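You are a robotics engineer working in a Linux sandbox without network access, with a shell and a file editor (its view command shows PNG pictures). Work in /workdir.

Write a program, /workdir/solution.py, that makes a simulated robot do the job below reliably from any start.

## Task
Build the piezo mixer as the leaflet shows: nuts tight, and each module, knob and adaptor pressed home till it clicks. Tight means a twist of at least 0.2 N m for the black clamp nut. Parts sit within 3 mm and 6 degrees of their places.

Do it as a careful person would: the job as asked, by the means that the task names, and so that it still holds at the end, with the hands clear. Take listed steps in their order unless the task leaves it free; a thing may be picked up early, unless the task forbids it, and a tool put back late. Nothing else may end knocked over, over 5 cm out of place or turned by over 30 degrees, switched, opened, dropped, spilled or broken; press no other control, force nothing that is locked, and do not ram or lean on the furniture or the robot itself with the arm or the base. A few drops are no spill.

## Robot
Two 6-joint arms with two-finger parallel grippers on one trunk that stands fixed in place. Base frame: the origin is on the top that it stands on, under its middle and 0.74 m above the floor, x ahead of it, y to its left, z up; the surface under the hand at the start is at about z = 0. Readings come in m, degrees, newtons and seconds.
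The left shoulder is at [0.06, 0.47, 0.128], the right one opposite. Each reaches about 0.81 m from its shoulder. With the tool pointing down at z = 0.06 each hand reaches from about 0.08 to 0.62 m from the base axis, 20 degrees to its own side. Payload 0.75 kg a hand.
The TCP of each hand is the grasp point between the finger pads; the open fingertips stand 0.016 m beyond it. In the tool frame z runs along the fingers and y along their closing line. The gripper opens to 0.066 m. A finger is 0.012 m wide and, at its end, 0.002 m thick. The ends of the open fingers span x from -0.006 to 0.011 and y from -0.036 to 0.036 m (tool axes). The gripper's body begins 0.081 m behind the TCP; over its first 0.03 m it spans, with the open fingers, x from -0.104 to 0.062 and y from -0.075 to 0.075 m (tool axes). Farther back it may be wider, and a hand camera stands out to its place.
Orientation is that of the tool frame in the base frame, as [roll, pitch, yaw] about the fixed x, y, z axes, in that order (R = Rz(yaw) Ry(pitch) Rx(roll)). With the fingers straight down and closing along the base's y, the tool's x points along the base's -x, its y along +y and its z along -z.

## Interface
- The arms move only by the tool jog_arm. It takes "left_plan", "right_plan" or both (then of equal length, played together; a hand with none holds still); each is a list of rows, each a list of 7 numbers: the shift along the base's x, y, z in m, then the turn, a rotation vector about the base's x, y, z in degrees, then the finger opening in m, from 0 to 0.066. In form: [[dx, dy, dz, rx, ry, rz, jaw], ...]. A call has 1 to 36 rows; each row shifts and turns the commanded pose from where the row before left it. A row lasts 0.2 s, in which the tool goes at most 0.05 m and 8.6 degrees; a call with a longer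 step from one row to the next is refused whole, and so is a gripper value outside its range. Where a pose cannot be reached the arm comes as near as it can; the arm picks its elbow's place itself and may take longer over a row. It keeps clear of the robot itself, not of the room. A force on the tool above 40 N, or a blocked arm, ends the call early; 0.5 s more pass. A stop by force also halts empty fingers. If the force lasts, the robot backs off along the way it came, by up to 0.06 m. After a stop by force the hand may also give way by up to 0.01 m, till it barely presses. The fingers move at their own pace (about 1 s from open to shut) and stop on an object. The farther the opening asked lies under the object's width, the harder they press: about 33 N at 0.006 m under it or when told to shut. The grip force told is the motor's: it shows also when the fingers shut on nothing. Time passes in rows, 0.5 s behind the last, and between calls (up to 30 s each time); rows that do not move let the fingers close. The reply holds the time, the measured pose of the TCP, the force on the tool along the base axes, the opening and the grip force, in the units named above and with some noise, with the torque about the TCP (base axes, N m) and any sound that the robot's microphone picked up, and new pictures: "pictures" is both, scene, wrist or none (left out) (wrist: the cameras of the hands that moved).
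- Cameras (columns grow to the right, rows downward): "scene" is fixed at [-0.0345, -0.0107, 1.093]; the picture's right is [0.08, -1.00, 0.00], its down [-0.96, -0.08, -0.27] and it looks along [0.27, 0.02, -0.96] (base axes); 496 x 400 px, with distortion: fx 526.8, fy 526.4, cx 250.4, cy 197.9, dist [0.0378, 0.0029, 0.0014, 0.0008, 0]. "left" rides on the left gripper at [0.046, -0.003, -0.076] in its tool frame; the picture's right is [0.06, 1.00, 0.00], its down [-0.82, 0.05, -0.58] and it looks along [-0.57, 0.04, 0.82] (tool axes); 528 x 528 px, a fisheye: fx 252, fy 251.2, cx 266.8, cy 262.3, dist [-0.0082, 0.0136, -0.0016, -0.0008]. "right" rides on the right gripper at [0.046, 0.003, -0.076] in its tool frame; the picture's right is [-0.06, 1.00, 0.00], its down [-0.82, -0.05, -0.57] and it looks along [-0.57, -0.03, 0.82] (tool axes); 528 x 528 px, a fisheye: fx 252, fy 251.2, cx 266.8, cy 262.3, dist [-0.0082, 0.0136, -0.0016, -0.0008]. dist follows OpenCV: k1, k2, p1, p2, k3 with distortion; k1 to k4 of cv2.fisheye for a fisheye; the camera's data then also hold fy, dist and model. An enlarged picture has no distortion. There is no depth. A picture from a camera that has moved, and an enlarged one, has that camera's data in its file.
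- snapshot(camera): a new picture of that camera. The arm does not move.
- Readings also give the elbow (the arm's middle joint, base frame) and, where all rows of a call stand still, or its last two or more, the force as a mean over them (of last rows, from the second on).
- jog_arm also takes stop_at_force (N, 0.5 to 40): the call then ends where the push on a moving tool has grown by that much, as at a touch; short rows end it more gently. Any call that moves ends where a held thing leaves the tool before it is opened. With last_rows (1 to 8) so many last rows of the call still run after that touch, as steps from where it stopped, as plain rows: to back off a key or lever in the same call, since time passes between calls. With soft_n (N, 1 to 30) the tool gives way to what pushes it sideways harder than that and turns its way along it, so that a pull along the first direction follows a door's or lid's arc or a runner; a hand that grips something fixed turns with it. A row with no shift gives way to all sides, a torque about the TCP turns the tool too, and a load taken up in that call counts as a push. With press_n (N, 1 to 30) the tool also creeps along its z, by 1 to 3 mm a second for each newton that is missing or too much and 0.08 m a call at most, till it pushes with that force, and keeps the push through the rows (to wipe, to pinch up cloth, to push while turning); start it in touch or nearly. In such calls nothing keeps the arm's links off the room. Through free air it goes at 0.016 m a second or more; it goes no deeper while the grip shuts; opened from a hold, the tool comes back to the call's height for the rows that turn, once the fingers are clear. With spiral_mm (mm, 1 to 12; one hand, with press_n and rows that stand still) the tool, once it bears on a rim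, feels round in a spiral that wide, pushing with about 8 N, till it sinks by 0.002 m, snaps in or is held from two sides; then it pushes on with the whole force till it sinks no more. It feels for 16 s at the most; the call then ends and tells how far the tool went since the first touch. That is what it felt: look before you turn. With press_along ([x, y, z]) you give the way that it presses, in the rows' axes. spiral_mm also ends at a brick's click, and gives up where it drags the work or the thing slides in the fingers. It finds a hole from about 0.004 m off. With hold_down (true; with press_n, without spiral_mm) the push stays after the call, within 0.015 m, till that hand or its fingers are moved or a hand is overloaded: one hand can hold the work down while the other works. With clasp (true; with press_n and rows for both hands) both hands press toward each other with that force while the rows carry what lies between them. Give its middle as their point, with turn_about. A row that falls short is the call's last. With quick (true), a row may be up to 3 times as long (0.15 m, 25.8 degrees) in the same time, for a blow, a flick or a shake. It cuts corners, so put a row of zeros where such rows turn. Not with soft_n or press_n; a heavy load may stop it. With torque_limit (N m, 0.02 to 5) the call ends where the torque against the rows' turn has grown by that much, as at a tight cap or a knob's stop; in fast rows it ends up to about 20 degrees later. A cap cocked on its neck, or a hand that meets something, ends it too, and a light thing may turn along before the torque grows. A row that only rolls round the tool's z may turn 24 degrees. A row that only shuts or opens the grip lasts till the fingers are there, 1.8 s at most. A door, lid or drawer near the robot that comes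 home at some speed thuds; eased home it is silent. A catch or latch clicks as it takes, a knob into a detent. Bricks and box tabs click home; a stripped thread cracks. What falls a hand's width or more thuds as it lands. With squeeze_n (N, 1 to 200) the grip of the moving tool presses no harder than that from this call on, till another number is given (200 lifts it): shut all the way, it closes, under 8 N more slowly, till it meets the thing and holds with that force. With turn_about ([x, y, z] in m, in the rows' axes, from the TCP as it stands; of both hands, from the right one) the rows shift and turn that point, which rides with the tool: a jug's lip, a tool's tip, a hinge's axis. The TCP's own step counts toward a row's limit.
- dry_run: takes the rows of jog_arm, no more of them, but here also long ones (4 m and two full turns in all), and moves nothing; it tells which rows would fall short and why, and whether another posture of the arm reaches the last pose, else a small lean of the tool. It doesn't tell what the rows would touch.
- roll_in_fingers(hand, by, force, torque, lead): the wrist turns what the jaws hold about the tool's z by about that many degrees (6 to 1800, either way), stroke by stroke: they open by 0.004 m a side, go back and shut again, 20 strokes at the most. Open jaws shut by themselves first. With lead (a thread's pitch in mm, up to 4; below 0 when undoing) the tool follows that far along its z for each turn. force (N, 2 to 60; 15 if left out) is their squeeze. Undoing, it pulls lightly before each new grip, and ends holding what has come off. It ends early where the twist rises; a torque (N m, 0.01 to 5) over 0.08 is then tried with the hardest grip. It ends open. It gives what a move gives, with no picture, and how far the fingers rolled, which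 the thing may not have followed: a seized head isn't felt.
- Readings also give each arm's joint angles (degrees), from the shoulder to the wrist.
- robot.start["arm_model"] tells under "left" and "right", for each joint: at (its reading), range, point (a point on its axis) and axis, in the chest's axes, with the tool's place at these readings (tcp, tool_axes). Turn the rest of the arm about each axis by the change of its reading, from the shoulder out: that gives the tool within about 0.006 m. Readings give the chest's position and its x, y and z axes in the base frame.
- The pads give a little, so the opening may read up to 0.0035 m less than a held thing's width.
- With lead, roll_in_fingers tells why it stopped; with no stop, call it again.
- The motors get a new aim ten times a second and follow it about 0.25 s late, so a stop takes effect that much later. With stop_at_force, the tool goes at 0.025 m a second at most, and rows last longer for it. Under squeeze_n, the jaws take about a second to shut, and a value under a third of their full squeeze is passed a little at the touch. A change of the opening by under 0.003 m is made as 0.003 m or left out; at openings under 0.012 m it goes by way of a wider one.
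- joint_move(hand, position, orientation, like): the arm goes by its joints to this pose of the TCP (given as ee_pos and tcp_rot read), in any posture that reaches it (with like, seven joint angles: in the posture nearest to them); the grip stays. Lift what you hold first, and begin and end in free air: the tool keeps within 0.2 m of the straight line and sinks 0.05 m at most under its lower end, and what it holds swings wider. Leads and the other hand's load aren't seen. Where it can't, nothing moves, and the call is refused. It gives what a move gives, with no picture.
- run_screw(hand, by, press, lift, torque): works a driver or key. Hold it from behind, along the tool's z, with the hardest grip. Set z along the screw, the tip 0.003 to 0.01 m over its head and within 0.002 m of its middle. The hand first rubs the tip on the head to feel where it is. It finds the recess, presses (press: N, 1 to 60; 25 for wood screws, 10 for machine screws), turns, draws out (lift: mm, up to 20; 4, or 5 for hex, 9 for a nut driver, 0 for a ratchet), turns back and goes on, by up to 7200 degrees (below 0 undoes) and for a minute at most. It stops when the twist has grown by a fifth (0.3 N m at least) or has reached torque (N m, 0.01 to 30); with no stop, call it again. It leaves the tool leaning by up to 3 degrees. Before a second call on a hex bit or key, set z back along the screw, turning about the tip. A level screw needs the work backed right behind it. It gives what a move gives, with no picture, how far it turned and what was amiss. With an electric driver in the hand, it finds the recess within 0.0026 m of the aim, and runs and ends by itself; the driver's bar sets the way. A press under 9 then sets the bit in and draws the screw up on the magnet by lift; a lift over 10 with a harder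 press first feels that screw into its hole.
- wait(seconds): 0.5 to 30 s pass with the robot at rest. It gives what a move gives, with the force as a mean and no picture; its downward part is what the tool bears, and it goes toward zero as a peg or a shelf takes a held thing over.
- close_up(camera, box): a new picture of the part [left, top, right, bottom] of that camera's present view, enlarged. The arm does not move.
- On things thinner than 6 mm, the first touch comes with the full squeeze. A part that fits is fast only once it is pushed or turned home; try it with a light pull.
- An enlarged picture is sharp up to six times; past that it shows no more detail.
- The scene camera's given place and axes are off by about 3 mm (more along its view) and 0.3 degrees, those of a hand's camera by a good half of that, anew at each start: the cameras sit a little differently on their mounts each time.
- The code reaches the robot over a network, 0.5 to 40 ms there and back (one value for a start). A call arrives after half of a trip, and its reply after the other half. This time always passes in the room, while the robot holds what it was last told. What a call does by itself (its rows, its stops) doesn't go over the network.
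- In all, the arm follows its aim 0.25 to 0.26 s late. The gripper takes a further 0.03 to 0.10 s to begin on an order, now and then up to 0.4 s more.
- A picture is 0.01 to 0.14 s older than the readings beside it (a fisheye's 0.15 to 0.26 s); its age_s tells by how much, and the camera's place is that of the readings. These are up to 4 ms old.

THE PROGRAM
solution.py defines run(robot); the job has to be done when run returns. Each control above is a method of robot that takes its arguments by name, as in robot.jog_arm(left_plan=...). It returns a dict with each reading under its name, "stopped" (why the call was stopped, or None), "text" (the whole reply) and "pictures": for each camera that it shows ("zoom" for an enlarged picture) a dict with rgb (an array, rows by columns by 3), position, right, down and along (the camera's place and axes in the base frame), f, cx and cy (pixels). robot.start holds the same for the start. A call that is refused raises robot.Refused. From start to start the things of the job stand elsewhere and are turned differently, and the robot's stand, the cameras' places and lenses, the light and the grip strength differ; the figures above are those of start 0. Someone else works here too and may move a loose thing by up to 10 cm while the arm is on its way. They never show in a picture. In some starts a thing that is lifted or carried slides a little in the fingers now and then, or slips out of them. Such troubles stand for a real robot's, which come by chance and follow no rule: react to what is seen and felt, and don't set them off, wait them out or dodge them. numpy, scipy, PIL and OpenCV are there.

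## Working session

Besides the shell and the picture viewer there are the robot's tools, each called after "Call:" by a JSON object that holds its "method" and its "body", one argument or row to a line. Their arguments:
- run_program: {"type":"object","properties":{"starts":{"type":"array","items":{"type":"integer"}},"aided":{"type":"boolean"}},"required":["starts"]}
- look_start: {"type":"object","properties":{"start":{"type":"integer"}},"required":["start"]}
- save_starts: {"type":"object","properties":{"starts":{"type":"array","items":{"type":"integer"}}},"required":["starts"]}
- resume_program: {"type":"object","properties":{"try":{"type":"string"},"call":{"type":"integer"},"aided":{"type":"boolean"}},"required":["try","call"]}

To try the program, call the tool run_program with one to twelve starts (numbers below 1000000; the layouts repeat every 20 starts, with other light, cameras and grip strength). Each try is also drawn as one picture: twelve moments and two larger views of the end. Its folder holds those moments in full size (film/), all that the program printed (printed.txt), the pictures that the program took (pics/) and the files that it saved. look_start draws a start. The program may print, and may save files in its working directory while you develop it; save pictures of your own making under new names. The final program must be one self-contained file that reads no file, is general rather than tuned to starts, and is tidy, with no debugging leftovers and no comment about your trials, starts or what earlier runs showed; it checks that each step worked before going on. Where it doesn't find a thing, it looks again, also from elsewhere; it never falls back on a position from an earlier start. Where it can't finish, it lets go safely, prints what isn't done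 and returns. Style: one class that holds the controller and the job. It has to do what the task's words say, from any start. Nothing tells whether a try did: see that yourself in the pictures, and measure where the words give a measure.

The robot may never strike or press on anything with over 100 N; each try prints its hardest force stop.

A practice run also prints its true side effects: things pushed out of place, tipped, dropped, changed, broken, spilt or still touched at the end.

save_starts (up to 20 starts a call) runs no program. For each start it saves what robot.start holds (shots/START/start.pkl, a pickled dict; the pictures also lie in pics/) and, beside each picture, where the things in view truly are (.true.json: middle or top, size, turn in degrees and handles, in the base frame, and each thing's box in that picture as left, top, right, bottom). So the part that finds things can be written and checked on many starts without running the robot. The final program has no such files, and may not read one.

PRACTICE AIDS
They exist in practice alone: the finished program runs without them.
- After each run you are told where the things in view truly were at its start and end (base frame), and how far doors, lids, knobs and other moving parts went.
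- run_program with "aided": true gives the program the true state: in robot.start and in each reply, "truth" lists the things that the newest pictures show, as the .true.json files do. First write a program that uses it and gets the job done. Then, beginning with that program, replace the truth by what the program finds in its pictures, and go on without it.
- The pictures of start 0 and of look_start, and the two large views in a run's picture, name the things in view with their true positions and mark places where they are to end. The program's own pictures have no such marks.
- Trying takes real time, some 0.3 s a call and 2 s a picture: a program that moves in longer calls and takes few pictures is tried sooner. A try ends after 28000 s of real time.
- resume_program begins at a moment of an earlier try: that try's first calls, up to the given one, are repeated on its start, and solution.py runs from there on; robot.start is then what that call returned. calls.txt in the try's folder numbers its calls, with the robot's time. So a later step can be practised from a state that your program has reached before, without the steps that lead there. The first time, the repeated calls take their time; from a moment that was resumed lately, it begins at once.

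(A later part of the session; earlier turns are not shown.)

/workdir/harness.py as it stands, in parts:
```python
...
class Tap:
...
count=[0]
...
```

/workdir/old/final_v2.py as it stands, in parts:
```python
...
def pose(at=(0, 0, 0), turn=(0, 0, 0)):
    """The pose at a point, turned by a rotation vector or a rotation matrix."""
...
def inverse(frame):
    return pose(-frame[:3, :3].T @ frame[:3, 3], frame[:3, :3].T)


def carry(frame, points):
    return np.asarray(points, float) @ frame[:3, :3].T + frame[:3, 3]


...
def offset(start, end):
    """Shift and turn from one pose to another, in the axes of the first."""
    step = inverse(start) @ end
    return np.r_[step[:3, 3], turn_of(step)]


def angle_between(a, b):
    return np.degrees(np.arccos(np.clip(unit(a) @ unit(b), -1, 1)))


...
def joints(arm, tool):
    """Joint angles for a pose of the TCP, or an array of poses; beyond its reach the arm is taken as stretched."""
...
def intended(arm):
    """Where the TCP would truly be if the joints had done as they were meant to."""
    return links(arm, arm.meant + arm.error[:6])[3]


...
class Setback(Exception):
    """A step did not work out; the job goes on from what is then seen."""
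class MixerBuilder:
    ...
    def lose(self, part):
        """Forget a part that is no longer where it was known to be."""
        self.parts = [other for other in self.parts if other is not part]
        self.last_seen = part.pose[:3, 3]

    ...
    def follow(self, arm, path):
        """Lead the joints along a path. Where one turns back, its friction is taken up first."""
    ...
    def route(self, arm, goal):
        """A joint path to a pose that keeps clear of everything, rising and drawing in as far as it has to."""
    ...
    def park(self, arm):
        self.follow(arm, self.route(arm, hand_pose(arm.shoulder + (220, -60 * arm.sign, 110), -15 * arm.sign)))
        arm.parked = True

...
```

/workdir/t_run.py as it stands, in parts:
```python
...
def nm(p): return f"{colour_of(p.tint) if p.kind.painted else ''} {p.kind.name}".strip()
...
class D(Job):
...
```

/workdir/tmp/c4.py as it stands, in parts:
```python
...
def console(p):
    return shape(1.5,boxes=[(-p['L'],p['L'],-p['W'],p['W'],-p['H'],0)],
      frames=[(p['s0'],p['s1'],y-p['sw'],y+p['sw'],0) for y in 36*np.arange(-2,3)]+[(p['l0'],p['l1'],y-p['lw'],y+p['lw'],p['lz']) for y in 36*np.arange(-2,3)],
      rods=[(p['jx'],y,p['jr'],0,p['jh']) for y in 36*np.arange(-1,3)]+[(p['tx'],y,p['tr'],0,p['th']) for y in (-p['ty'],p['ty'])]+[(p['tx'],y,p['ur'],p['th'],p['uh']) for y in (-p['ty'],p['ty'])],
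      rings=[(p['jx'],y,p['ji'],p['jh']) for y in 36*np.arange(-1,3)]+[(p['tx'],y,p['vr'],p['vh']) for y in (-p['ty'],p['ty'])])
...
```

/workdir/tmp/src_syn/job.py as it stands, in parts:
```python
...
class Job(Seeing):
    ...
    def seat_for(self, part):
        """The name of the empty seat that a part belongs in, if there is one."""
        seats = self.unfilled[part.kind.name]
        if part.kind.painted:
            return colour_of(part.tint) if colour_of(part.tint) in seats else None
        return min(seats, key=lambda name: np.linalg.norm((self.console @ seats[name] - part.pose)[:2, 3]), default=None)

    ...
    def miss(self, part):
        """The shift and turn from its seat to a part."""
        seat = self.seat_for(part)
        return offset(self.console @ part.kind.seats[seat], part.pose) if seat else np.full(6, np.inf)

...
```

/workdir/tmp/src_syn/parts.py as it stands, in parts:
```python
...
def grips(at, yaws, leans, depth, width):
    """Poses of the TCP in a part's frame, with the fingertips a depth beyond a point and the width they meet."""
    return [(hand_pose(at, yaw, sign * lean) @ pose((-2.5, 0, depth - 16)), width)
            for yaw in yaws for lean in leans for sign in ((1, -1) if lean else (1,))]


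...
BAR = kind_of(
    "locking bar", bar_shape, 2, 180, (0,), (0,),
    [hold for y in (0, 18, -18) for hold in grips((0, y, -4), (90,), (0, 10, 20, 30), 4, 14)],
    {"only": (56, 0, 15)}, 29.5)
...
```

```bash
cd /workdir && for d in 038_start218 046_start371; do echo == $d; grep -n -B5 -A12 "locking bar slipped" runs/$d/log.txt | cut -c1-200; done; for d in runs/042_*; do echo == $d; grep -A7 "^DROP" $d/log.txt | grep -v "look\|both" | cut -c1-150 | head -6; done
```

```text
== 038_start218
353-[563] shut [ 0.67 -0.42  0.13  0.03 -0.13  0.07] F [3.7 3.9 3.4] gap 13.3
354-[567] held locking bar 0.84/110 [450.7 -37.   74.4] tilt 1 yaw 0 d [-1.33 -0.28  0.43 -0.15 -0.   -0.1 ] 0.84/110 0.83/103
355-== checkpoint 564 t=1564 cpu=155
356-[567] move locking bar right w14 tilt 1->0 cost 15 only
357-[568] jog_arm {} stopped in row 8 (right hand): the held thing left the tool; the commanded pose is now the measured one
358:Trying again: the locking bar slipped out of the right hand.
359-== checkpoint 569 t=1568 cpu=155
360-[573] middle  0.34/30 [480.7 -15.5  26.2] tilt 0 yaw 3 d 
361-[575] middle  0.59/154 [486.3 -62.   24.8] tilt 1 yaw 3 d 
362-Trying again: no hand can get at a locking bar.
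363-== checkpoint 576 t=1584 cpu=159
364-[578] middle  0.35/32 [472.  -51.   26.3] tilt 0 yaw 3 d 
365-[580] middle  0.57/141 [486.4 -62.2  24.8] tilt 1 yaw 3 d 
366-Trying again: no hand can get at a locking bar.
367-== checkpoint 581 t=1590 cpu=161
368-[583] middle  0.35/33 [481.6 -14.6  25.3] tilt 0 yaw 3 d 
369-[585] middle  0.53/115 [485.8 -53.4  24.9] tilt 1 yaw 3 d 
370-Trying again: no hand can get at a locking bar.
== 046_start371
267-[413] move locking bar right w14 tilt 0->0 cost 15 only
268-[421] near locking bar 0.87/259 [456.9 -40.1  26.4] tilt 1 yaw -0 d [ 0.01 -1.14 -1.11  1.44  0.01  0.19]
269-[424] at [-0.35 -0.63 -0.8   0.31 -0.04  0.04] F [0.4 0.7 2.3] gap 28.1
270-[426] shut [-0.75 -0.25 -0.39 -0.09 -0.11 -0.25] F [1.9 2.2 2.3] gap 13.2
271-[427] jog_arm {} stopped in row 6 (right hand): the held thing left the tool; the commanded pose is now the measured one
272:Trying again: the locking bar slipped out of the right hand.
273-== checkpoint 428 t=1104 cpu=111
274-[432] middle  0.69/250 [456.8 -38.5  27.3] tilt 1 yaw -0 d 
275-[432] move locking bar right w14 tilt 1->0 cost 15 only
276-[437] near locking bar 0.86/255 [457.5 -39.9  26.8] tilt 1 yaw 0 d [ 0.73 -1.39 -0.51  1.63  0.15  0.32]
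277-[439] at [ 0.36 -0.27  1.57 -0.09  0.29  0.06] F [0.1 1.  0.9] gap 28.1
278-[441] shut [-0.46  0.22  0.66 -0.31  0.1   0.06] F [-0.1  0.1  2. ] gap 13.2
279-[445] held locking bar 0.81/114 [456.9 -39.6  71.8] tilt 0 yaw 0 d [ 0.04  0.03 -0.05 -0.46  0.   -0.04] 0.81/114 0.82/123
280-== checkpoint 442 t=1135 cpu=117
281-[445] move locking bar right w14 tilt 1->0 cost 15 only
282-[449] held locking bar 0.82/118 [388.3 -40.  108.6] tilt 1 yaw -0 d [-0.08 -0.25 -0.09 -0.12 -0.01  0.  ] 0.82/118 0.82/118
283-[450] console 0.61 [ 0.24  0.28  0.24  0.05 -0.18  0.05]
284-[454] held locking bar 0.83/122 [389.2 -39.9  98.7] tilt 0 yaw -0 d [-0.2  -0.07 -0.11  0.03  0.    0.  ] 0.83/122 0.81/124
== runs/042_start221
DROP [12.7  -4.52 -0.  ] [-1.3  13.88  0.17]
Trying again: test drop.
== checkpoint 145 t=467 cpu=58
[149] middle  0.41/45 [376.8  29.2  11.4] tilt 1 yaw 2 d 
[151] middle  0.69/195 [360.4  33.   20.9] tilt 0 yaw 2 d 
[153] middle  0.77/273 [360.8  18.5  19.4] tilt 0 yaw 2 d 
== runs/042_start223
DROP [ -1.41 -13.32  -0.  ] [-1.3  10.93  3.19]
Trying again: test drop.
== checkpoint 193 t=596 cpu=88
[198] middle  0.43/58 [484.3 -63.3  20.9] tilt 0 yaw 3 d 
[200] middle  0.63/189 [530.9 -21.7  26.5] tilt 0 yaw 1 d 
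[202] middle  0.66/218 [532.5 -17.5  25.1] tilt 0 yaw 1 d 
== runs/042_start224
DROP [-5.66 -1.18 -0.  ] [-4.2   7.43 -0.75]
Trying again: test drop.
== checkpoint 180 t=568 cpu=81
[185] middle  0.43/58 [480.5 -23.   28.2] tilt 0 yaw 0 d 
[187] middle  0.51/99 [420.6 -55.1  21.1] tilt 0 yaw -1 d 
[189] middle  0.54/82 [415.7 -51.3  29.5] tilt 1 yaw -1 d 
== runs/042_start229
DROP [ 1.47 11.42  0.  ] [ 1.02  6.57 10.86]
Trying again: test drop.
== checkpoint 177 t=551 cpu=80
[182] middle  0.40/47 [478.9 -16.9  27.1] tilt 0 yaw -2 d 
[184] middle  0.58/113 [420.3 -44.5  20.2] tilt 0 yaw 5 d 
[186] middle  0.53/84 [419.3 -43.   21.7] tilt 0 yaw 4 d 
== runs/042_start230
DROP [ 1.79 -3.98 -0.  ] [ 3.53 -5.57 -4.75]
Trying again: test drop.
== checkpoint 167 t=544 cpu=75
[171] middle  0.62/179 [430.2  12.5  21.5] tilt 0 yaw -0 d 
[173] middle  0.63/189 [428.9   3.8  23. ] tilt 0 yaw -0 d 
[175] middle  0.83/445 [433.1   1.7  12.8] tilt 1 yaw -0 d 
== runs/042_start232
DROP [19.84  9.13 -0.  ] [ -0.71 -27.74   1.71]
Trying again: test drop.
== checkpoint 206 t=658 cpu=100
[210] middle  0.48/83 [482.5 -51.1  25.6] tilt 1 yaw 0 d 
[212] middle  0.66/224 [483.9 -29.9  24.6] tilt 1 yaw -0 d 
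[214] middle  0.53/116 [482.8 -43.5  27.5] tilt 2 yaw 1 d 
== runs/042_start234
DROP [ 9.05 11.3   0.  ] [ 1.75 -0.25  0.77]
Trying again: test drop.
== checkpoint 153 t=496 cpu=63
[157] middle  0.73/288 [442.6  19.9  26.8] tilt 0 yaw 5 d 
[157] move locking bar left w14 tilt 0->0 cost 13 only
[165] near locking bar 0.82/211 [442.3  18.9  25.4] tilt 1 yaw 5 d [-0.45 -0.94 -1.46 -0.72  0.44 -0.06]
== runs/042_start237
DROP [-20.32   8.77   0.  ] [-1.01 19.3  -5.18]
Trying again: test drop.
== checkpoint 165 t=538 cpu=73
[170] middle  0.51/95 [424.8 -49.7  22. ] tilt 1 yaw -1 d 
[172] middle  0.53/112 [496.3  -3.4  11.1] tilt 0 yaw -1 d 
[174] middle  0.46/73 [498.6 -15.5  20.5] tilt 1 yaw -1 d 
```

```bash
cd /workdir && for f in runs/03[89]_*/log.txt runs/04[467]_*/log.txt; do grep -B4 "module slipped" $f | grep -v checkpoint | cut -c1-130 | sed "s#^#$(echo $f | cut -c6-17) #" | grep -v Trying | tail -2; done; cat harness.py | head -70
```

```text
038_start218 [441] shut [-0.36 -0.64  0.02 -0.29 -0.08 -0.21] F [0.4 2.  2.3] gap 11.0
038_start218 [442] jog_arm {} stopped in row 12 (right hand): the held thing left the tool; the commanded pose is now the measured one
039_start232 [377] shut [-0.12  0.27 -0.07 -0.05 -0.39  0.09] F [-1.8 -0.8  1.6] gap 23.4
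039_start232 [378] jog_arm {} stopped in row 12 (right hand): the held thing left the tool; the commanded pose is now the measured one
039_start236 [157] shut [ 0.41  1.3  -0.39  0.06  0.    0.1 ] F [ 0.9  0.2 -0.6] gap 23.2
039_start236 [158] jog_arm {} stopped in row 13 (left hand): the held thing left the tool; the commanded pose is now the measured one
044_start318 [273] shut [-0.5   0.45 -0.26 -0.01 -0.   -0.14] F [2.4 0.5 0.7] gap 23.1
044_start318 [274] jog_arm {} stopped in row 8 (right hand): the held thing left the tool; the commanded pose is now the measured one
046_start360 [182] shut [ 0.47 -1.18 -0.53  0.2  -0.06 -0.  ] F [1.4 0.  3.1] gap 23.0
046_start360 [183] jog_arm {} stopped in row 13 (right hand): the held thing left the tool; the commanded pose is now the measured one
046_start366 [410] move green module left w23.6 tilt 45->33 cost 28 [441.1 209.9  35.5] tilt 0 yaw -90
046_start366 [412] jog_arm {} stopped in row 17 (left hand): the held thing left the tool; the commanded pose is now the measured one
047_start372 [299] held red module 0.85/253 [398.  158.9  83.3] tilt 1 yaw 120 d [ 0.65 -1.19 -0.24  0.33 -0.17 -0.04] 0.85/253 0.86/255
047_start372 [300] jog_arm {} stopped in row 8 (left hand): the held thing left the tool; the commanded pose is now the measured one
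047_start376 [515] shut [-0.71 -0.67 -0.68 -0.06 -0.11  0.23] F [-0.2 -0.8  1.5] gap 23.2
047_start376 [516] jog_arm {} stopped in row 11 (right hand): the held thing left the tool; the commanded pose is now the measured one
047_start379 [189] move white module left w23.6 tilt 15->15 cost 16 white
047_start379 [190] jog_arm {} stopped in row 4 (left hand): the held thing left the tool; the commanded pose is now the measured one
import sys; sys.path.insert(0,'/workdir/src')
import pickle, re, numpy as np, cv2
from geo import *
np.set_printoptions(precision=2,suppress=True,linewidth=200)
class Stop(Exception): pass
class Tap:
    calls=1500; secs=3700
    def __init__(s,robot,n=0): s._r=robot; s.n=n; s.start=robot.start; s.Refused=robot.Refused; s.loud=False; s.last=None; s.lastn=-1
    def __getattr__(s,name):
        f=getattr(s._r,name)
        def g(**k):
            if s.n>s.calls or s.last and s.last['t']>s.secs: print('Giving up: CAP'); raise Stop()
            r=f(**k); s.n+=1; s.last=r if 't' in r else s.last; s.lastn=s.n if 't' in r else s.lastn
            if s.loud and name!='close_up' or r.get('stopped') or 'heard' in r['text'] or 'out of reach' in r['text']: print(f'[{s.n}]',name,{a:b for a,b in k.items() if 'plan' not in a},brief(r))
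            return r
        return g
def brief(r):
    return ' | '.join(l for l in r['text'].split('\n') if not re.match(r'(left|right)(_| joints allow)|chest|t:|pictures|truth',l))[:700]
def save(c,name):
    r=c.robot; c.robot=None; pickle.dump((r.n,c),open(f'ck_{name}.pkl','wb')); c.robot=r; print('checkpoint',name,r.n)
def load(robot,path,cls):
    n,c=pickle.load(open('/workdir/runs/'+path,'rb')); c.__class__=cls; c.robot=Tap(robot,n); return c
def truth(robot,name):
    t=robot.start['truth']; t=t if isinstance(t,list) else t['things']
    return [x for x in t if name in x['name']]
count=[0]
def show(view,items,tag=''):
    im=view.rgb.copy(); back=inverse(view.pose)
    for k,(solid,frame,others) in enumerate(items):
        e=visible_edges(view,solid,back@frame,[(s,back@f) for s,f in others])
        if len(e):
            for p in project(view,carry(back@frame,e[:,:3])): cv2.circle(im,tuple(int(round(x*16)) for x in p),14,[(255,0,255),(255,128,0),(0,255,255)][k%3],-1,cv2.LINE_AA,4)
    cv2.putText(im,tag,(30,20),0,0.6,(255,0,255),2)
    cv2.imwrite(f'v{count[0]:04d}_{tag.split()[0] if tag else ""}.jpg',im[...,::-1]); count[0]+=1
```

```bash
cd /workdir && python - <<'EOF'
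s=open('src/parts.py').read()
a='''    "locking bar", bar_shape, 2, 180, (0,), (0,),
    [hold for y in (0, 18, -18) for hold in grips((0, y, -4), (90,), (0, 10, 20, 30), 4, 14)],'''
b='''    "locking bar", bar_shape, 2, 360, (0,), (0,),
    [hold for y in (0, 18, -18) for hold in grips((0, y, -4), (90, -90), (0, 10, 20, 30), 4, 14)],'''
assert s.count(a)==1
open('src/parts.py','w').write(s.replace(a,b))
EOF
cat > t_slip.py <<'EOF'
from t_run import *
import job, t_run
t_run.KEEP=('look','near','middle','hunt')
ST=int(os.getcwd().split('start')[-1]) if 'start' in os.getcwd() else 0
class S(D):
    """lets go of parts on their way, as a stand-in for slips"""
    drops={'module':4,'locking bar':1}; watch=None
    def step(s,kind):
        if not hasattr(s,'rng'): s.rng=np.random.default_rng(ST); s.todo=dict(s.drops); s.dropped=[]
        try: super().step(kind)
        finally: print('STEP',kind.name,'left',list(s.unfilled[kind.name]),'t',s.robot.last['t'])
    def travel(s,arm,goal):
        part=arm.held
        if part and s.todo.get(part.kind.name) and nm(part) not in s.dropped and (part.kind is BAR or s.rng.random()<0.7 or s.miss(part)[0]<1e9 and np.hypot(*offset(s.console@part.kind.seats[s.seat_for(part)],goal@inverse(arm.hold))[:2])<5):
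            s.todo[part.kind.name]-=1; s.dropped.append(nm(part))
            for other in s.arms.values():
                if other is not arm and not other.parked: s.park(other)
            path=s.route(arm,goal); f=s.rng.uniform(-0.2,1.15); k=int(np.clip(f,0,1)*len(path))
            if k>1: s.follow(arm,path[:k-1])
            arm.held=None; s.attempt=None; arm.jaw=arm.gap+7; s.follow(arm,path[max(k-1,0):k+2] if f>0 else [joints(arm,intended(arm))])
            part.pose=arm.pose@inverse(arm.hold); s.lose(part); s.watch=nm(part)
            print('DROP',nm(part),f'f {f:.2f}',np.round(carry(inverse(s.console),part.pose[:3,3])),f'tilt {angle_between(part.pose[:3,2],Z):.0f}')
            raise Setback('test drop')
        return super().travel(arm,goal)
    def call(s,control,**k):
        r=super().call(control,**k)
        t=r.get('truth'); t=t['things'] if isinstance(t,dict) else t
        for x in t or ():
            if s.watch and x['name']==s.watch:
                print('TRUTH',x['name'],np.round(carry(inverse(s.console),1000*np.array(x['centre']))),'yaw',x['yaw'],'tilt',x['tilt'],x['foot_top_z']); s.watch=None
        return r
_run=run
def run(robot): _run(robot,S)
EOF
cat > solution.py <<'EOF'
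import sys; sys.path.insert(0,'/workdir')
from t_slip import *
D.stop_after='locking bar'; Tap.calls=1300; Tap.secs=3000
EOF
python -c "import solution; print(solution.run)"
```

```text
<function run at 0x7f6833294a40>
```

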